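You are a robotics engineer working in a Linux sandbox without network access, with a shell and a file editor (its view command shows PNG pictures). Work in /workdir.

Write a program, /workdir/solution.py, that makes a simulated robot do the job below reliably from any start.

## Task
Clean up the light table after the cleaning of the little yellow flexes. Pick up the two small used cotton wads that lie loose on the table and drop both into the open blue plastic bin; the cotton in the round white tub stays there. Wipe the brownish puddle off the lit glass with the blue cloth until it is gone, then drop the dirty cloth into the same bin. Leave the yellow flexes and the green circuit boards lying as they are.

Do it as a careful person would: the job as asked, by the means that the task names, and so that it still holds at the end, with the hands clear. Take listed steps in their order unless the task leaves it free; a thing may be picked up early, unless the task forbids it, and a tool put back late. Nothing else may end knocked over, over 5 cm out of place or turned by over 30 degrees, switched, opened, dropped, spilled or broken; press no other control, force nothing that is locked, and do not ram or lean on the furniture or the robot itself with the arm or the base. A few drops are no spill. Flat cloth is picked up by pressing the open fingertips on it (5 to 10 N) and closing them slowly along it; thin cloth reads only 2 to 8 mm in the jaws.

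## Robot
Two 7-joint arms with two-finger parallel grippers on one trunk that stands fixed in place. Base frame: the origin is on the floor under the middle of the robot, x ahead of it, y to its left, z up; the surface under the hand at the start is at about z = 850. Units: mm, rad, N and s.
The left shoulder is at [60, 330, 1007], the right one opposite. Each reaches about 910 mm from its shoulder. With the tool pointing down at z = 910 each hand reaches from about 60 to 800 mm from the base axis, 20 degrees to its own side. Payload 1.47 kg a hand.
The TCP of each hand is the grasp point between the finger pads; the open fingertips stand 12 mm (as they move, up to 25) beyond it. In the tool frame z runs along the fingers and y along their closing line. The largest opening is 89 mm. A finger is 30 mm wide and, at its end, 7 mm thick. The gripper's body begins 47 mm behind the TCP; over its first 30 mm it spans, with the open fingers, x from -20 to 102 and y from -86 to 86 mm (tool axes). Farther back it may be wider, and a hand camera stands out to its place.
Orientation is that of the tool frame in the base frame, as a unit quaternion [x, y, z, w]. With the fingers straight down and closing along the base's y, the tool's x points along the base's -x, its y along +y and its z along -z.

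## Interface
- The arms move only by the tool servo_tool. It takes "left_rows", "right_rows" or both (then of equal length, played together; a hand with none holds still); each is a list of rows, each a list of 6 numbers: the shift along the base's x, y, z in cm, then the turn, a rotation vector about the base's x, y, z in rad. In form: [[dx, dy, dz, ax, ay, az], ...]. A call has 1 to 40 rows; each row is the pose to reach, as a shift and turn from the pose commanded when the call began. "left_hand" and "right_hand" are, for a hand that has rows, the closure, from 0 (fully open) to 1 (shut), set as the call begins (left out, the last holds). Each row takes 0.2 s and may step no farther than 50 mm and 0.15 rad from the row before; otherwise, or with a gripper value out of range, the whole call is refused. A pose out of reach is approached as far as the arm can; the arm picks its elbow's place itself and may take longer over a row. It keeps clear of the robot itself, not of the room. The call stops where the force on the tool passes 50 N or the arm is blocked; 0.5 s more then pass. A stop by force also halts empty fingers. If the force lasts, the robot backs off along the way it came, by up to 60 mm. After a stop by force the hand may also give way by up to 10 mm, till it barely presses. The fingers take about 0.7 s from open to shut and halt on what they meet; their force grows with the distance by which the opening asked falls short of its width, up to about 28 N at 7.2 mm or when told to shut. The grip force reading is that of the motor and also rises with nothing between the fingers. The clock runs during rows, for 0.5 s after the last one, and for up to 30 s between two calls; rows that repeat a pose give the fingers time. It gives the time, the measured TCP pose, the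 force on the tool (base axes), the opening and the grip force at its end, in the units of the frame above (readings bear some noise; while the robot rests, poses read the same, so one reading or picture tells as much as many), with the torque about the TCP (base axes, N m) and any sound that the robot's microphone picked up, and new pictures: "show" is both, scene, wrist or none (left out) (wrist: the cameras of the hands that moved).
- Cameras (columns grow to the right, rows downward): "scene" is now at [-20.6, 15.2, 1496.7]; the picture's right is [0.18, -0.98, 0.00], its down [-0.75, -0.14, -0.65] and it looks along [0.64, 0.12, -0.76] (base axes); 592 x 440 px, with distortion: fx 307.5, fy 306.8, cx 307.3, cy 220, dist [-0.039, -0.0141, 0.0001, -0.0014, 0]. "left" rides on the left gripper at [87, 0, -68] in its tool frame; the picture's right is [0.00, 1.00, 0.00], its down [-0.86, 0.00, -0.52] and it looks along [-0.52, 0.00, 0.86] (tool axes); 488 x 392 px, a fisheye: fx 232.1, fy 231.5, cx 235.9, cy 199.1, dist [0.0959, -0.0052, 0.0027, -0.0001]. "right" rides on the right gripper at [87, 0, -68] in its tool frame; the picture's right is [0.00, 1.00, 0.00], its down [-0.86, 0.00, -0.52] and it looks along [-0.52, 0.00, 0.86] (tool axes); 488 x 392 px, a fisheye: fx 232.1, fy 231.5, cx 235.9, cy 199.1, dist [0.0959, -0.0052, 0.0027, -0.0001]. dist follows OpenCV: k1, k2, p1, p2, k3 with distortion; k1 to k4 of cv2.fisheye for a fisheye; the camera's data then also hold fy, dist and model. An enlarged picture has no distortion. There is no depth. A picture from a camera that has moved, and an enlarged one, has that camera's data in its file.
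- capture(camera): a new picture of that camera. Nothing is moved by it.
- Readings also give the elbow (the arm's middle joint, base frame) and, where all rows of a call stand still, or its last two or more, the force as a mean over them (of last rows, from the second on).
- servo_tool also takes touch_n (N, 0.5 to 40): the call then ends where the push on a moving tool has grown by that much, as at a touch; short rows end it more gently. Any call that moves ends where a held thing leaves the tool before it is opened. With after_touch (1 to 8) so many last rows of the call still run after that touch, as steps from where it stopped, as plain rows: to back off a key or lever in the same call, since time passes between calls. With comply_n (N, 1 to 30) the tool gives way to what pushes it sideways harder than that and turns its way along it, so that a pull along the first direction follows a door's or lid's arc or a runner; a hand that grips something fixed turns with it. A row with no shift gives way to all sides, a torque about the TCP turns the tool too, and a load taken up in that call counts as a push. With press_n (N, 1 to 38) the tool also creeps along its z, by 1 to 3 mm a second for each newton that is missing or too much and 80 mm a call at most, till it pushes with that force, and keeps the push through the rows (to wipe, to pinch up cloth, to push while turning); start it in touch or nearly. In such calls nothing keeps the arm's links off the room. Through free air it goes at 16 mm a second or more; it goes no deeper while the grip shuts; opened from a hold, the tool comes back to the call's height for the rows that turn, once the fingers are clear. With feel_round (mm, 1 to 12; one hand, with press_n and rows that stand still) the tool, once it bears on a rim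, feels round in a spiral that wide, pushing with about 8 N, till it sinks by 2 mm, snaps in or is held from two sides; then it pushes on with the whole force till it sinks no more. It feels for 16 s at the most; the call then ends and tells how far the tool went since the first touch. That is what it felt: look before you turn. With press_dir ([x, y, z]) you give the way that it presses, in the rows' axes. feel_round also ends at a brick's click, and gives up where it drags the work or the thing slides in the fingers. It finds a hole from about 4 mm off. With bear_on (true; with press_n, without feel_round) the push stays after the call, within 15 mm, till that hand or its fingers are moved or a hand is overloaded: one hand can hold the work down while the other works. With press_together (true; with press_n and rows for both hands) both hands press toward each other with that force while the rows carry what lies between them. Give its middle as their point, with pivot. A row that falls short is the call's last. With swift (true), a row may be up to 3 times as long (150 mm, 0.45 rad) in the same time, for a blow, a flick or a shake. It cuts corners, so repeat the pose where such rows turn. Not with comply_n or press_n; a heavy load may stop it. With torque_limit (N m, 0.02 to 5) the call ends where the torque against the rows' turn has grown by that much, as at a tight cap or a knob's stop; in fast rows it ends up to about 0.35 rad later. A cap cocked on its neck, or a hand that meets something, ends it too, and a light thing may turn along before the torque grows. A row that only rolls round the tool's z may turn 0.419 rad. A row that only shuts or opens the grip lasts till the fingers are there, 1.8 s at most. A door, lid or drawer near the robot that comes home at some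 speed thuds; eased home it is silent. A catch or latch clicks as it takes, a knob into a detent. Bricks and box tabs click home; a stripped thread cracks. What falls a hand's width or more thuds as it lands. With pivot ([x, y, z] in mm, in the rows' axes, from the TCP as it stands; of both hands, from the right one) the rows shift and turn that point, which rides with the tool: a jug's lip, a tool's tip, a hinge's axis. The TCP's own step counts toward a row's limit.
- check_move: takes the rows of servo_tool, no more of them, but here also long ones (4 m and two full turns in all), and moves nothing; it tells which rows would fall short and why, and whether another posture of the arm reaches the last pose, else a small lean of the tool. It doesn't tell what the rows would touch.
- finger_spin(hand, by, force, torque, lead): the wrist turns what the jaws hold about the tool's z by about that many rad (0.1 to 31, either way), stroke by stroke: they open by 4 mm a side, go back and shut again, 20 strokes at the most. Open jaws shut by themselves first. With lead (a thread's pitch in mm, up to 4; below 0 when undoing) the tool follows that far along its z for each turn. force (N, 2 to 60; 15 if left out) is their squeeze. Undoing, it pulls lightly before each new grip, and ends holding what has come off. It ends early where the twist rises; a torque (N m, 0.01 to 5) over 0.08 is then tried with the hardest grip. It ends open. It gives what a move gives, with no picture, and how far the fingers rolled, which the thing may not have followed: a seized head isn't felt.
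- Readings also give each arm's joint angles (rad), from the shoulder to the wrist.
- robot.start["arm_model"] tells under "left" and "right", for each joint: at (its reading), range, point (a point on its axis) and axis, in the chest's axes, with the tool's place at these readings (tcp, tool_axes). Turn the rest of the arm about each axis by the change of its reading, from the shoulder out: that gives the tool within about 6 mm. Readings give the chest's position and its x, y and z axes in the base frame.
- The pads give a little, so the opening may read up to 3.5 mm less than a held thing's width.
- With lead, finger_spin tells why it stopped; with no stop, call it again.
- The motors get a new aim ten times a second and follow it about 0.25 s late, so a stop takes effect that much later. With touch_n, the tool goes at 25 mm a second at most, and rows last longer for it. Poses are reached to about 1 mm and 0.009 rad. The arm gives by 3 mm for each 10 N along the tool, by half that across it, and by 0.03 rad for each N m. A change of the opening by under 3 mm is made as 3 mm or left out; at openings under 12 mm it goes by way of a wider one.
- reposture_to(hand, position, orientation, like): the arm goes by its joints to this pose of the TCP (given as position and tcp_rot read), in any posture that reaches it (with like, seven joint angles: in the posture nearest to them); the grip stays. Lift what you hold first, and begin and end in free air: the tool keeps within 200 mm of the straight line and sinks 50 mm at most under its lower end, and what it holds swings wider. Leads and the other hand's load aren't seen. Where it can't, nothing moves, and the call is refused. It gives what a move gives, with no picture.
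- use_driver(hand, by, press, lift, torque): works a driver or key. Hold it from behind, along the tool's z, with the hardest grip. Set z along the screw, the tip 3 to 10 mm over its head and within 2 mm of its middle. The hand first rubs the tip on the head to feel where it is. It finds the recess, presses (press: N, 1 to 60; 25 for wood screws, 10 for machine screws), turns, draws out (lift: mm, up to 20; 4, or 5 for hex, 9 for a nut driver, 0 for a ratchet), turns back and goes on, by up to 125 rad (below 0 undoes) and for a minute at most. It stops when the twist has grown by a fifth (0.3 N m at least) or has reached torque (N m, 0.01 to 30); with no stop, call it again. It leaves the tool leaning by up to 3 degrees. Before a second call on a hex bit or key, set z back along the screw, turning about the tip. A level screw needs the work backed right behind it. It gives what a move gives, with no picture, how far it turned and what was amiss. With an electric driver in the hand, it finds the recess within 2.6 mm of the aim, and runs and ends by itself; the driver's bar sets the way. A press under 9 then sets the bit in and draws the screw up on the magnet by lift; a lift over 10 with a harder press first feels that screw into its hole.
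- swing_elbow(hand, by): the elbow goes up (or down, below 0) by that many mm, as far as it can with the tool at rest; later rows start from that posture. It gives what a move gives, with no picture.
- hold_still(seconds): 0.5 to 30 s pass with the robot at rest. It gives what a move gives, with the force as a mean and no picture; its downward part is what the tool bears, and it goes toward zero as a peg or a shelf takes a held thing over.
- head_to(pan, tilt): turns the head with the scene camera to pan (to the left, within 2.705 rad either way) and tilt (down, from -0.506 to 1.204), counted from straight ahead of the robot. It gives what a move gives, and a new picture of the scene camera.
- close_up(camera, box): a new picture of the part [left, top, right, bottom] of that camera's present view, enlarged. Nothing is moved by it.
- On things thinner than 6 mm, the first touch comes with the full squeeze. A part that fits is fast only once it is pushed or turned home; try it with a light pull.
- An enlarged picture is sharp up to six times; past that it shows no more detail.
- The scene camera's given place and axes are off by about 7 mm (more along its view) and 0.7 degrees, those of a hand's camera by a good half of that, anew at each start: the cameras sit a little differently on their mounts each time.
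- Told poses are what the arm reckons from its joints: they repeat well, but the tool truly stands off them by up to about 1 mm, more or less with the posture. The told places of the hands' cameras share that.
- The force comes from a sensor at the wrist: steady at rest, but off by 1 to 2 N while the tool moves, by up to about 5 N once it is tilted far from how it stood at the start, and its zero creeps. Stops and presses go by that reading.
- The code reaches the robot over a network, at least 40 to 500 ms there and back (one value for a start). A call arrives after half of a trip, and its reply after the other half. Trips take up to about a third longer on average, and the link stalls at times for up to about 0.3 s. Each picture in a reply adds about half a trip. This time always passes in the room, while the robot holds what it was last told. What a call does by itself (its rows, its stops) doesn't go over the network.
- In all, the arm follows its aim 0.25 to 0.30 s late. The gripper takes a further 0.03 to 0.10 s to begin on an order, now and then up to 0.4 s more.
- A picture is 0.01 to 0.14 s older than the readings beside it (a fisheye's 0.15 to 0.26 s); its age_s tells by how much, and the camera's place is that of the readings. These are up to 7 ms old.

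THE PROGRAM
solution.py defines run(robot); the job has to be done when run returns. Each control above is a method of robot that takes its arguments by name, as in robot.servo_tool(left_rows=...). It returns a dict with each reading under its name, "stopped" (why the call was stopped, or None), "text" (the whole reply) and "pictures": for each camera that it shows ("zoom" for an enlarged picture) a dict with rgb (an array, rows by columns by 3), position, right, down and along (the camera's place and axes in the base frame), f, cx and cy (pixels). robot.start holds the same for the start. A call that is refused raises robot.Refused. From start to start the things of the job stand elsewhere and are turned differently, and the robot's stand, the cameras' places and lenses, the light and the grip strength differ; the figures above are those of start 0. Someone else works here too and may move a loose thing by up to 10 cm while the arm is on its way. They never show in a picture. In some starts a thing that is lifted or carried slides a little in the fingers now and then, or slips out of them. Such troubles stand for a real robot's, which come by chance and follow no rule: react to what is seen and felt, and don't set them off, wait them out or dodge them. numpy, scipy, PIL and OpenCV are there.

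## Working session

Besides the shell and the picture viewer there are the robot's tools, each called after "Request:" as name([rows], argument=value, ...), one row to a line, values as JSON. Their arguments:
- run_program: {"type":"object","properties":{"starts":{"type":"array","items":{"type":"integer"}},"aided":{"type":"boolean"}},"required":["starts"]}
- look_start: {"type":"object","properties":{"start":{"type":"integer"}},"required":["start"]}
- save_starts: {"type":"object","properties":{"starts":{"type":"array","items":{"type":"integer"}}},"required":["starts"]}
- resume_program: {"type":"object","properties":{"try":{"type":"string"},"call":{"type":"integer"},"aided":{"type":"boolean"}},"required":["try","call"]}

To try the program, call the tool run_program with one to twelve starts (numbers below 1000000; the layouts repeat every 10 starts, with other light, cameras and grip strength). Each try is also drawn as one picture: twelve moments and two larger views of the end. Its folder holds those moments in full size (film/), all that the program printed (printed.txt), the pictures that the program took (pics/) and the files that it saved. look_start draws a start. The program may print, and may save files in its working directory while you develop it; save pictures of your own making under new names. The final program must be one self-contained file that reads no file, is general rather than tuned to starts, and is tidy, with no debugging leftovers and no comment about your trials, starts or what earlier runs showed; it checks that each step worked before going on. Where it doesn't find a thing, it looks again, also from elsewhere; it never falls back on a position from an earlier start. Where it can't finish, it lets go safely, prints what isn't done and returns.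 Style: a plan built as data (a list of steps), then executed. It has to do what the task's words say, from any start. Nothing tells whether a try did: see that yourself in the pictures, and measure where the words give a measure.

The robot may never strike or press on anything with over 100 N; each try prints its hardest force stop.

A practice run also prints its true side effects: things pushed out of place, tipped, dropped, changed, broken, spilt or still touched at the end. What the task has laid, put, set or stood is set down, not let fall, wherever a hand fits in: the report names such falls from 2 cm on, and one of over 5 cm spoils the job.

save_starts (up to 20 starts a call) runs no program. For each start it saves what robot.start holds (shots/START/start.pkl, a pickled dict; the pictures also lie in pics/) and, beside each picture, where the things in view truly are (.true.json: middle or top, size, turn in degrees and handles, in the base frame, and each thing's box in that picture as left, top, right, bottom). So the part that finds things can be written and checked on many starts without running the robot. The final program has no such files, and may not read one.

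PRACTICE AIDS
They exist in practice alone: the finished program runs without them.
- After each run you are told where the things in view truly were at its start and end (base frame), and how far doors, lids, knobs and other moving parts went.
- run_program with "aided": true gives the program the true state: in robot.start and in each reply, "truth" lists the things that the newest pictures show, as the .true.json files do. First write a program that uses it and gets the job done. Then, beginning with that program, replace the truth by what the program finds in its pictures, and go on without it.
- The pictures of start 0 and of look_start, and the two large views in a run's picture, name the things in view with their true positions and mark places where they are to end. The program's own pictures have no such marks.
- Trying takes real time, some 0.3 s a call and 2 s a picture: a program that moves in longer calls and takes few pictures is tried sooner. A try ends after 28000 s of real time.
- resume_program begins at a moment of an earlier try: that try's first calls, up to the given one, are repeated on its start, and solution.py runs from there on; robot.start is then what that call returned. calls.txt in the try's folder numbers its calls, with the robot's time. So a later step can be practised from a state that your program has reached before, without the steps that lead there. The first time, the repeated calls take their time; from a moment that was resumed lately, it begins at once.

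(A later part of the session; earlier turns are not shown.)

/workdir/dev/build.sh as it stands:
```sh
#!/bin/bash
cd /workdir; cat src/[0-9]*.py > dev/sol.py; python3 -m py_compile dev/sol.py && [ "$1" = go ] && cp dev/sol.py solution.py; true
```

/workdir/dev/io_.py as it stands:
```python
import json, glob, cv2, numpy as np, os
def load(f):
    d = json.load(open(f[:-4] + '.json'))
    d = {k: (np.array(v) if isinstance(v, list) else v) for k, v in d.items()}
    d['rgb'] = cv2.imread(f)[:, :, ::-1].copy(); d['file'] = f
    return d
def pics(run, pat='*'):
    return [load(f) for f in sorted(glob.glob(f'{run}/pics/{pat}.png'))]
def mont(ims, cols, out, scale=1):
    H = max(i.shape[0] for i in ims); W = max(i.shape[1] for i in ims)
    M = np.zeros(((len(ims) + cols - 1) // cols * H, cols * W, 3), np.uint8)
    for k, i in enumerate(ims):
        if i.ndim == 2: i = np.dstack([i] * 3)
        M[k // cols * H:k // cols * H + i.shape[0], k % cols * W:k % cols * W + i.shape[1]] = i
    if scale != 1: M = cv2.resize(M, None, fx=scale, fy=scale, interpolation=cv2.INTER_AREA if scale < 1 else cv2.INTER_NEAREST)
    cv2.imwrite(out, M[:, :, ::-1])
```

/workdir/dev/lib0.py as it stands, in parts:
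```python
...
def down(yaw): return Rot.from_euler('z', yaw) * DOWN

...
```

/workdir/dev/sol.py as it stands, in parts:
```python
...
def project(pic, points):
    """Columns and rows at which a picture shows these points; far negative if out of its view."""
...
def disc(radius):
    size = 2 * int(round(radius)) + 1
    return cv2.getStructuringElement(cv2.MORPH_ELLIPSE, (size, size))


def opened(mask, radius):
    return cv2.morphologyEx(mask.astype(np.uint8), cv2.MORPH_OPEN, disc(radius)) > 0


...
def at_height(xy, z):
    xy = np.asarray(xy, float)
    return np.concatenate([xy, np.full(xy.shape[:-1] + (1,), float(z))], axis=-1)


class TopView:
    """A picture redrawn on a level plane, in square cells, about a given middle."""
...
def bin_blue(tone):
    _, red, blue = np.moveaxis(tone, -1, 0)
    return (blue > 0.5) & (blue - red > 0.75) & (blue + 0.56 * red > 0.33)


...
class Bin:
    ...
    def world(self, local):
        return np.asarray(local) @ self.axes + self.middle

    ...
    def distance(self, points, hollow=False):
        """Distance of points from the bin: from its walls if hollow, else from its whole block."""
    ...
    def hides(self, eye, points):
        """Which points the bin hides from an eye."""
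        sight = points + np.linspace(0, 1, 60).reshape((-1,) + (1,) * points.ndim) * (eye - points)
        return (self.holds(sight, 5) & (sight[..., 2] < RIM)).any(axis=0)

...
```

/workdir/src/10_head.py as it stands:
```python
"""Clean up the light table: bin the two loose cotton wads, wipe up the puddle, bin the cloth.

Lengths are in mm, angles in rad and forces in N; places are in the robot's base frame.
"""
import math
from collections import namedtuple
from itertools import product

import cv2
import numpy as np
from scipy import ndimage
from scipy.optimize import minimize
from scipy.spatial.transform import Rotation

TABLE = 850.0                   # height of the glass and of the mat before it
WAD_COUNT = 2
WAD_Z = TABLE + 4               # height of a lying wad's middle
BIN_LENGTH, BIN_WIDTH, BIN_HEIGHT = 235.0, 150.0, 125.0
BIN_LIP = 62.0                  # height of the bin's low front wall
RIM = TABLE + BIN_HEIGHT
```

View /workdir/view/a.png

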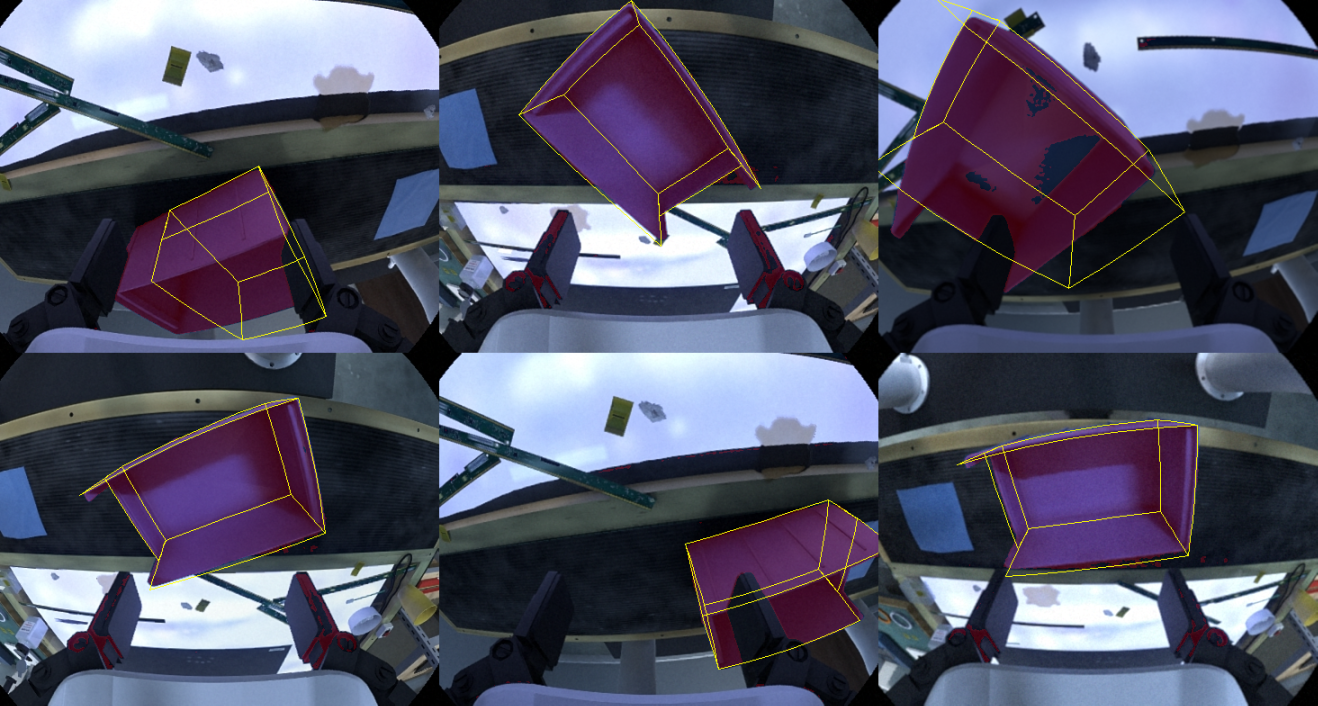

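```bash
cd /workdir; cat > src/50_glass.py <<'E'

# ---------------------------------------------------------------- finding the puddle and what lies about

def find_liquid(view):
    """Where brownish liquid tints the lit glass: it is darker and less blue than the glass round it."""
    light, red, blue = np.moveaxis(view.tones, -1, 0)
    lit = view.lit()
    if lit.sum() * view.cell ** 2 < 4000:
        return np.zeros_like(lit)
    glass = lit & (light >= np.percentile(light[lit], 35))
    dimmer = np.median(light[glass]) - light
    warmer = np.median((blue - red)[glass]) - (blue - red)
    tinted = view.seen & (dimmer > 0.1) & (dimmer < 0.6) & (warmer > 0.11) & (blue > -0.12) & (red > -0.12)
    return opened(tinted, 2.5 / view.cell)


def find_things(view):
    """Where flexes, boards and other things lie, in a view of the glass from above."""
    _, red, blue = np.moveaxis(view.tones, -1, 0)
    lit = view.lit()
    on_glass = ndimage.binary_closing(np.pad(lit, 40, mode="edge"), disc(6), int(round(3 / view.cell)))
    on_glass = on_glass[40:-40, 40:-40] & ~lit
    yellow_or_green = (blue < -0.45) | ((red < -0.3) & (blue < 0.15))
    return opened(view.seen & (on_glass | yellow_or_green) & ~bin_blue(view.tones) & ~find_liquid(view),
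                  1 / view.cell)

E
cat > src/60_geometry.py <<'E'

# ---------------------------------------------------------------- the hand's shape and reach
# A pose is [x, y, z, yaw, lean x, lean y]: the TCP's place, the hand's turn about the vertical,
# and the way and the angle by which the fingers point off straight down.

SIDE = {"left": 1, "right": -1}
OTHER = {"left": "right", "right": "left"}
DOWN = Rotation.from_quat([0, 1, 0, 0])
CAMERA = np.array([87.0, 0.0, -68.0])       # in the tool frame
FULL_OPENING = 89.0
ARM_STRETCH = 636.0                         # from shoulder to wrist, with a little in reserve
WRIST_BEHIND, WRIST_ASIDE = 247.0, 76.0     # the wrist's offset from the TCP
ALOFT = RIM + 30                            # a travelling hand keeps all of itself and its load above this


def pose_at(xy, z, yaw, lean=(0, 0)):
    return np.array([xy[0], xy[1], z, yaw, lean[0], lean[1]], float)


def attitude(pose):
    return Rotation.from_rotvec([pose[5], -pose[4], 0]) * Rotation.from_rotvec([0, 0, pose[3]]) * DOWN


def lean_of(direction):
    level = np.hypot(*direction[:2])
    return direction[:2] / max(level, 1e-9) * math.atan2(level, -direction[2])


def unit(angle):
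    return np.array([math.cos(angle), math.sin(angle)])


def shoulder(hand):
    return np.array([60.0, 330.0 * SIDE[hand], 1007.0])


def wrist_turn(hand, xy, yaw):
    """How far the last joint stands from its lower stop, roughly, for a yaw at a place."""
    x, y = np.asarray(xy)[:2] - shoulder(hand)[:2]
    return SIDE[hand] * (yaw - math.atan2(y, x))


def yaws_for(hand, xy, step=math.pi / 12, phase=0.0):
    """The yaws, a step apart, that the wrist can take at a place."""
    count = int(2 * math.pi / step) + 4
    yaws = phase % step + step * np.arange(-count, count + 1)
    return [yaw for yaw in yaws if 0.15 <= wrist_turn(hand, xy, yaw) <= 5.35]


def in_reach(hand, pose):
    axis = attitude(pose).apply([0, 0, 1])
    flange = pose[:3] - WRIST_BEHIND * axis - shoulder(hand)
    along = flange @ axis
    return math.hypot(along, np.linalg.norm(flange - along * axis) - WRIST_ASIDE) <= ARM_STRETCH


def leaned_to_reach(hand, pose, most=1.05):
    """The pose with the least outward lean added that brings it into reach, or None."""
    outward = pose[:2] - shoulder(hand)[:2]
    for extra in np.arange(0, most + 1e-6, 0.035):
        leaned = pose + np.r_[0, 0, 0, 0, extra * outward / np.linalg.norm(outward)]
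        if in_reach(hand, leaned):
            return leaned
    return None


def tip_length(opening):
    """How far the fingertips stand beyond the TCP."""
    return float(np.interp(opening, [0, 22, 45, 67, 89], [24.8, 25.5, 23.8, 19.7, 12.4]))


@functools.lru_cache(maxsize=None)
def hand_shape(opening):
    """Points on the outside of the hand in the tool frame; the fingertips' corners come first."""
    tip, finger, knuckle = tip_length(opening), opening / 2 + 8, 49 + 0.41 * opening
    points = [[x, y, tip] for x, y in product((-16, 16), (-finger, finger))]
    parts = [(tip - 12, tip - 55, (-16, 16), finger + 6),
             (tip - 55, tip - 95, (-16, 16), knuckle),
             (-45, -80, (-28, 28), 54),
             (-80, -110, (-32, 32), 54),
             (-110, -190, (-39, 39), 54),
             (-190, -250, (-56, 56), 56),
             (-58, -102, (70, 111), 17),
             (-88, -130, (30, 80), 8)]
    for front, back, (x0, x1), half in parts:
        xs, ys = np.linspace(x0, x1, 2 + int((x1 - x0) / 14)), np.linspace(-half, half, 2 + int(half / 7))
        rim = [(x, y) for x, y in product(xs, ys) if x in (x0, x1) or abs(y) == half]
        points += [[x, y, z] for z in np.linspace(front, back, 2 + int((front - back) / 16)) for x, y in rim]
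    return np.array(points)


def hand_points(pose, opening):
    return pose[:3] + attitude(pose).apply(hand_shape(round(opening)))


def on_table(xy, yaw, lean, opening):
    """The pose in which the fingertips, with their middle over xy, just touch the table."""
    pose = pose_at(xy, 0, yaw, lean)
    tips = attitude(pose).apply(hand_shape(round(opening))[:4])
    pose[:2] -= tips[:, :2].mean(axis=0)
    pose[2] = TABLE - tips[:, 2].min()
    return pose


def backed_off(pose, distance):
    return pose - np.r_[attitude(pose).apply([0, 0, distance]), 0, 0, 0]


def aloft(hand, xy, yaw, hang=0.0):
    """A pose in reach over a place, with the hand and what hangs from it above the bin; or None."""
    z = ALOFT + max(hang, 26)
    for _ in range(6):
        pose = leaned_to_reach(hand, pose_at(xy, z, yaw))
        if pose is None:
            return None
        short = ALOFT - hand_points(pose, 45)[:, 2].min()
        if short < 1:
            return pose
        z += short + 2
    return None


def looking(eye, target, yaw, ahead):
    """The pose that puts the hand's camera at an eye point, the target that angle ahead of the fingers' way."""
    pose = pose_at(eye, eye[2], yaw, lean_of(target - eye) - ahead * unit(yaw))
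    pose[:3] -= attitude(pose).apply(CAMERA)
    return pose


def between(poses, step, turn=0.13):
    """The poses along straight lines through the given ones, no farther apart than a step and a turn."""
    path = []
    for a, b in zip(poses, poses[1:]):
        angle = abs(b[3] - a[3]) + np.linalg.norm(b[4:] - a[4:])
        count = max(1, math.ceil(np.linalg.norm(b[:3] - a[:3]) / step), math.ceil(angle / turn))
        path += [a + (b - a) * k / count for k in range(1, count + 1)]
    return path

E
cat > src/65_planning.py <<'E'

# ---------------------------------------------------------------- choosing poses

class Setback(Exception):
    """Something did not go as planned; the step may be tried again."""


Grasp = namedtuple("Grasp", "hover near touch opening")
Load = namedtuple("Load", "hand hang half_length")      # what hangs from a hand: how far down, how far along tool x
LEANS = [np.zeros(2)] + [angle * unit(k * math.pi / 6) for angle in (0.12, 0.22, 0.33, 0.45) for k in range(12)]
BIN_GAP = 9.0                   # the least room that is left between the hand and the bin


def bin_room(bin_, poses, opening, hollow=False):
    return min(bin_.distance(hand_points(pose, opening), hollow).min() for pose in poses)


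def crowding(room, enough):
    """A cost that grows from 0 to 1 as the room shrinks from enough to nothing, and on beyond that."""
    return max(0.0, 1 - room / enough) ** 2


def room_round(things, xy, yaw, half_length, half_width):
    """Distance of the nearest thing from a rectangle under the hand; negative inside it."""
    if not len(things):
        return 1e3
    offsets = things - xy
    beyond = np.abs(np.c_[offsets @ unit(yaw), offsets @ unit(yaw + math.pi / 2)]) - [half_length, half_width]
    return float((np.linalg.norm(np.maximum(beyond, 0), axis=1) + np.minimum(beyond.max(axis=1), 0)).min())


def best_grasp(hand, bin_, options, near_height):
    """Of the options (cost, place, yaw, opening), leaned as needed, the best that clears the bin on its way."""
    ranked = sorted(((cost + 6 * np.linalg.norm(lean), k, m) for k, (cost, *_) in enumerate(options)
                     for m, lean in enumerate(LEANS)))
    best, best_cost = None, math.inf
    for cost, k, m in ranked:
        if cost >= best_cost:
            break
        _, xy, yaw, opening = options[k]
        touch = on_table(xy, yaw, LEANS[m], opening)
        near = backed_off(touch, near_height)
        room = bin_room(bin_, [touch], opening)
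        if room < BIN_GAP or cost + 4 * crowding(room, 30) >= best_cost or not in_reach(hand, near):
            continue
        hover = aloft(hand, near[:2] + away_from(bin_, near[:2]), yaw)
        if hover is None:
            continue
        room = min(room, bin_room(bin_, between([hover, near], 15), opening))
        if room >= BIN_GAP and cost + 4 * crowding(room, 30) < best_cost:
            best, best_cost = Grasp(hover, near, touch, opening), cost + 4 * crowding(room, 30)
    if best is None:
        raise Setback("there is no room for the hand there")
    return best


def away_from(bin_, xy):
    """A shift off the bin's wall for a place that is close to it."""
    half = np.array([BIN_LENGTH, BIN_WIDTH]) / 2
    outward = xy - bin_.world(np.clip(bin_.local(xy), -half, half))
    gap = np.linalg.norm(outward)
    return outward / max(gap, 1e-6) * np.clip(70 - gap, 0, 40)


def plan_wad_grasp(hand, bin_, wad, things):
    """Fingers on both sides of the wad, as far as can be from the things beside it."""
    options = []
    for yaw in yaws_for(hand, wad.middle):
        along, across = unit(yaw), unit(yaw + math.pi / 2)
        spread = (wad.points - wad.middle) @ across
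        middle = wad.middle + across * (spread.max() + spread.min()) / 2
        for shift, slack in product((0, -3, 3, -6, 6), (9, 5)):
            xy, opening = middle + shift * along, np.ptp(spread) + 2 * slack
            room = room_round(things, xy, yaw, 16, opening / 2 + 8)
            cost = (6 * crowding(room, 10) + 0.012 * shift ** 2 + 0.1 * (9 - slack) + 0.01 * opening
                    + 0.05 * wrist_turn(hand, xy, yaw))
            options.append((cost, xy, yaw, opening))
    return best_grasp(hand, bin_, options, 24)


def plan_cloth_grasp(hand, bin_, cloth, things):
    """A pinch in the cloth's middle, square to its edges where there is room for that."""
    middle = cloth[np.argmin(np.linalg.norm(cloth - cloth.mean(axis=0), axis=1))]
    edge = math.radians(cv2.minAreaRect(cloth.astype(np.float32))[2])
    options = []
    for yaw in yaws_for(hand, middle, phase=edge):
        for shift, opening in product([(0, 0), (12, 0), (-12, 0), (0, 12), (0, -12)], (FULL_OPENING, 70)):
            xy = middle + shift
            room = room_round(things, xy, yaw, 16, opening / 2 + 8)
            cost = (abs(math.sin(2 * (yaw - edge))) + 0.04 * np.linalg.norm(shift) + 0.02 * (FULL_OPENING - opening)
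                    + 6 * crowding(room, 10) + 0.05 * wrist_turn(hand, xy, yaw))
            options.append((cost, xy, yaw, opening))
    return best_grasp(hand, bin_, options, 24)


def plan_drop(hand, bin_, yaw_now, load, opening):
    """The poses over the bin and as deep in it as the hand fits; a long load lies along the bin."""
    best, best_cost = None, math.inf
    step = math.pi if load.half_length else math.pi / 2
    spots = (-8, -25, 15) if load.half_length else (-15, -45, 20)
    for (rank, spot), skew in product(enumerate(spots), (0, -0.25, 0.25)):
        xy = bin_.world([spot, 0])
        for yaw in yaws_for(hand, xy, step, bin_.heading + skew):
            hover = aloft(hand, xy, yaw, load.hang)
            for tip_z in np.arange(RIM - 65, ALOFT, 10) if hover is not None else ():
                pose = leaned_to_reach(hand, pose_at(xy, tip_z + 25, yaw))
                if pose is None:
                    continue
                pose[:2] -= attitude(pose).apply([0, 0, 25])[:2]
                cost = tip_z / 50 + rank + 3 * abs(skew) + 0.25 * abs(yaw - yaw_now) + 3 * np.linalg.norm(pose[4:])
                if cost < best_cost and bin_room(bin_, between([hover, pose], 20), opening, hollow=True) >= 16:
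                    best, best_cost = (hover, pose), cost
    if best is None:
        raise Setback("the bin is out of reach")
    return best


def plan_wipe(hand, bin_, load, liquid, things):
    """Lanes across the liquid, broadside on, that keep the hand off the bin and the cloth off the things."""
    middle = liquid.mean(axis=0)
    best, best_cost = None, math.inf
    for yaw, (inset, overrun) in product(yaws_for(hand, middle), [(15, 5), (22, -5), (30, -15), (45, -25)]):
        axes = np.array([unit(yaw), unit(yaw + math.pi / 2)])
        local = (liquid - middle) @ axes.T
        centre = (local.min(axis=0) + local.max(axis=0)) / 2
        half = np.maximum(np.ptp(local, axis=0) / 2 + [-inset, overrun], [0, 15])
        lanes = np.linspace(-half[0], half[0], 1 + math.ceil(2 * half[0] / 22))
        stops = np.array([[lane, end * half[1]] for lane in lanes for end in (-1, 1)])
        for shift in [np.zeros(2)] + [12 * unit(k * math.pi / 2) for k in range(4)]:
            places = middle + shift + (centre + stops) @ axes
            missed = (np.abs(local - centre - shift @ axes.T) > half + [25, 10]).any(axis=1).mean()
            room = room_round(things, places.mean(axis=0), yaw, half[0] + load.half_length, half[1] + 50)
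            rough = 5 * missed + 6 * crowding(room, 20) + 0.05 * wrist_turn(hand, middle, yaw)
            for lean in LEANS:
                cost = rough + 6 * np.linalg.norm(lean)
                if cost >= best_cost:
                    break
                poses = [on_table(xy, yaw, lean, 7) for xy in places]
                room = bin_room(bin_, [poses[k] for k in (0, 1, -2, -1)], 7)
                cost += 4 * crowding(room, 45)
                if (room >= BIN_GAP + 5 and cost < best_cost
                        and all(in_reach(hand, backed_off(pose, 30)) for pose in poses)):
                    best, best_cost = poses, cost
    if best is None:
        raise Setback("there is no room to wipe")
    return best


def plan_glass_view(hand, bin_, middle):
    """A slanting look from the robot's side: only so does the lamp shine behind all of the glass."""
    spots = at_height(middle + np.array(list(product((-50, 0, 50), repeat=2))), TABLE)
    best, best_cost = None, math.inf
    for aside, height in product(range(-320, 321, 80), (270, 330)):
        eye = np.r_[middle + [-0.75 * height - 40, aside], TABLE + height]
        hidden = bin_.hides(eye, spots).mean()
        for yaw in yaws_for(hand, eye, math.pi / 6):
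            pose = looking(eye, at_height(middle, TABLE), yaw, 0.3)
            lean = np.linalg.norm(pose[4:])
            cost = 10 * hidden + lean + abs(aside) / 500 + height / 500 + max(0, -SIDE[hand] * pose[1]) / 100
            if (cost < best_cost and lean < 0.9 and in_reach(hand, pose)
                    and hand_points(pose, FULL_OPENING)[:, 2].min() > ALOFT):
                best, best_cost = pose, cost
    if best is None:
        raise Setback("the glass cannot be seen from anywhere")
    return best


def plan_top_view(hand, xy, height, yaw_now, before=0.0, unlike=None):
    """A look down on a place, if wanted with a yaw that is unlike a given one by a quarter turn or more."""
    best, best_cost = None, math.inf
    for yaw in yaws_for(hand, xy):
        pose = leaned_to_reach(hand, pose_at(xy + (CAMERA[0] - before) * unit(yaw), TABLE + height + CAMERA[2], yaw))
        if pose is None or (unlike is not None and math.cos(yaw - unlike) > 0.05):
            continue
        cost = 8 * np.linalg.norm(pose[4:]) + 0.3 * abs(yaw - yaw_now)
        if (cost < best_cost and 0.15 <= wrist_turn(hand, pose, yaw) <= 5.35
                and hand_points(pose, 45)[:, 2].min() > ALOFT - 5):
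            best, best_cost = pose, cost
    if best is None:
        raise Setback("that place is out of reach")
    return best

E
cat > src/70_body.py <<'E'

# ---------------------------------------------------------------- moving and looking

class Body:
    """The robot's controls in terms of poses, with its latest readings."""

    def __init__(self, robot):
        self.robot = robot
        self.readings = dict(robot.start)
        self.camera_shift = {hand: np.zeros(3) for hand in SIDE}    # of each hand's camera, in the tool frame
        self.parked = set()

    def call(self, control, **arguments):
        try:
            reply = getattr(self.robot, control)(**arguments)
        except self.robot.Refused as refusal:
            raise Setback(f"{control} was refused: {refusal}") from refusal
        self.readings.update(reply)
        return reply

    def rotation(self, hand):
        return Rotation.from_quat(self.readings[hand + "_tcp_rot"])

    def opening(self, hand):
        return self.readings[hand + "_grip_width"]

    def pose(self, hand):
        position, rotation = self.readings[hand + "_position"], self.rotation(hand)
        lean = lean_of(rotation.apply([0, 0, 1]))
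        yaw = (Rotation.from_rotvec([-lean[1], lean[0], 0]) * rotation * DOWN.inv()).as_rotvec()[2]
        wound = self.readings[hand + "_joint angles"][6] + math.pi - 0.3
        yaw += SIDE[hand] * 2 * math.pi * round((wound - wrist_turn(hand, position, yaw)) / (2 * math.pi))
        return pose_at(position, position[2], yaw, lean)

    def rows(self, hand, path):
        origin, back = self.pose(hand)[:3], self.rotation(hand).inv()
        return [np.r_[(pose[:3] - origin) / 10, (attitude(pose) * back).as_rotvec()].tolist() for pose in path]

    def legs(self, hand, poses, step):
        """The way through the poses, cut into pieces that fit one call each."""
        path = between([self.pose(hand)] + list(poses), step)
        count = math.ceil(len(path) / 38) if abs(path[-1][3] - path[0][3]) < 2.8 else math.ceil(len(path) / 20)
        return [list(leg) + [leg[-1]] for leg in np.array_split(path, count)]

    def move(self, hand, poses, step=40.0, opening=None, **options):
        """Go straight through the poses; gives why the arm stopped early, or None."""
        self.parked.discard(hand)
        if opening is not None:
            options[hand + "_hand"] = closure(opening)
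        for leg in self.legs(hand, poses, step):
            stopped = self.call("servo_tool", **{hand + "_rows": self.rows(hand, leg)}, **options)["stopped"]
            if stopped:
                return stopped
        return None

    def grip(self, hand, opening, rows=3, **options):
        self.call("servo_tool", **{hand + "_rows": [[0.0] * 6] * rows, hand + "_hand": closure(opening)}, **options)

    def miss(self, hand, pose):
        """How far the hand is from a pose, a turn counted at 100 mm from the TCP."""
        angle = (attitude(pose) * self.rotation(hand).inv()).magnitude()
        return np.linalg.norm(self.pose(hand)[:3] - pose[:3]) + 100 * angle

    def travel(self, hand, pose, step=40.0, opening=None):
        """Go to a pose in the free air above the bin, in another posture of the arm if need be."""
        self.park(OTHER[hand])
        self.fly(hand, pose, step, opening)

    def fly(self, hand, pose, step=40.0, opening=None):
        for _ in range(3):
            stopped = self.move(hand, [pose], step, opening)
            if abs(self.readings[hand + "_joint angles"][0]) > 2.7:
                self.unwind_shoulder(hand)
            if self.miss(hand, pose) < 10:
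                return
        raise Setback(f"the {hand} arm does not get there ({stopped})")

    def unwind_shoulder(self, hand):
        """Take the mirrored posture of the shoulder, whose first joint is far from its stops."""
        first, second, third, *rest = self.readings[hand + "_joint angles"]
        like = [first - math.copysign(math.pi, first), -second,
                float(np.clip(third - math.copysign(math.pi, third), -2.8, 2.8)), *rest]
        self.call("reposture_to", hand=hand, position=self.readings[hand + "_position"],
                  orientation=self.readings[hand + "_tcp_rot"], like=like)

    def rise(self, hand, hang=0.0):
        """Back out along the fingers and go up, till the hand and its load are above the bin."""
        pose = self.pose(hand)
        if min(hand_points(pose, self.opening(hand))[:, 2].min(), pose[2] - hang) < ALOFT - 10:
            out = backed_off(pose, 25)
            top = aloft(hand, out[:2], pose[3], hang)
            upright = pose_at(out, max(out[2], ALOFT + max(hang, 26)), pose[3], pose[4:])
            self.move(hand, [out, upright if top is None or in_reach(hand, upright) else top], 20)

    def park(self, hand):
        if hand not in self.parked:
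            self.rise(hand)
            self.fly(hand, pose_at([290, 450 * SIDE[hand]], 1190, 0.55 * SIDE[hand]), 45)
            self.parked.add(hand)

    def lower(self, hand, pose):
        """Go down gently, and stop at anything that is in the way."""
        stopped = self.move(hand, [pose], 10, touch_n=7)
        if self.miss(hand, pose) > 8:
            raise Setback(f"the {hand} hand met something on its way down ({stopped})")

    def touch_down(self, hand, pose, give):
        """Feel for the table, on which the fingers stand in that pose; it may be met up to `give` higher."""
        for _ in range(2):
            stopped = self.move(hand, [backed_off(pose, -8)], 2, touch_n=2.5)
            if self.pose(hand)[2] - pose[2] < give and stopped:
                return
        raise Setback("the fingers did not meet the table where it should be")

    def picture(self, camera):
        return self.corrected(camera, self.call("capture", camera=camera)["pictures"][camera])

    def close_up(self, camera, points):
        """An enlarged picture of the part of a camera's view that shows these points."""
        whole = self.lens(camera)
        u, v = project(whole, points)
        rows, columns = whole["rgb"].shape[:2]
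        u, v = u[u > -900], v[u > -900]
        if len(u) < 2:
            raise Setback("the place is not in the camera's view")
        box = np.clip([u.min(), v.min(), u.max(), v.max()], 0, [columns, rows] * 2).round().astype(int)
        if min(box[2:] - box[:2]) < 20:
            raise Setback("the place is not in the camera's view")
        return self.corrected(camera, self.call("close_up", camera=camera, box=box.tolist())["pictures"]["zoom"])

    def lens(self, camera):
        """A camera's data for where it is now, without taking a picture."""
        if camera == "scene":
            return self.head_picture
        start = self.robot.start
        pic = dict(start["pictures"][camera])
        turn = self.rotation(camera) * Rotation.from_quat(start[camera + "_tcp_rot"]).inv()
        pic.update({axis: turn.apply(pic[axis]) for axis in ("right", "down", "along")})
        pic["position"] = self.pose(camera)[:3] + self.rotation(camera).apply(CAMERA)
        return pic

    def corrected(self, camera, pic):
        if camera == "scene":
            return pic
        return dict(pic, position=pic["position"] + self.rotation(camera).apply(self.camera_shift[camera]))

    def turn_head(self, pan, tilt):
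        self.head_picture = self.call("head_to", pan=pan, tilt=tilt)["pictures"]["scene"]
        return self.head_picture


def closure(opening):
    return float(np.clip(1 - opening / FULL_OPENING, 0, 1))


def square(xy, half, z=TABLE):
    return at_height(np.asarray(xy) + half * np.array(list(product((-1, 0, 1), repeat=2))), z)

E
python3 - <<'E'
import re
s=open('/workdir/src/10_head.py').read().replace("import math\n","import functools\nimport math\n"); open('/workdir/src/10_head.py','w').write(s)
E
dev/build.sh; cat > dev/t5.py <<'E'
import sys; sys.path.insert(0,'dev')
from io_ import *; import sol as S, pickle, math, time
ims=[]
for run in sorted(glob.glob('runs/008_*')):
    tr=pickle.load(open(run+'/tr.pkl','rb')); P=pics(run)[3:]
    for i,c,h,cell in ((2,tr['a']+[60,160],(130,200),1.5),(7,tr['a']+[60,160],(130,200),1.5),(15,tr['b'],(65,65),0.75),(8,tr['a'],(65,65),0.75)):
        v=S.TopView(P[i],c,h,cell); im=v.rgb.copy(); im[~v.seen]=0
        L=S.find_liquid(v); T=S.find_things(v); im[L]=im[L]//2+np.array([120,0,0],np.uint8); im[T]=(0,255,0); ims.append(im[::-1,::-1])
ims=[np.hstack(ims[k:k+4]) for k in range(0,len(ims),4)]
mont(ims,2,'view/a.png',0.85)
E
python3 dev/t5.py
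```

```text
(no output)
```

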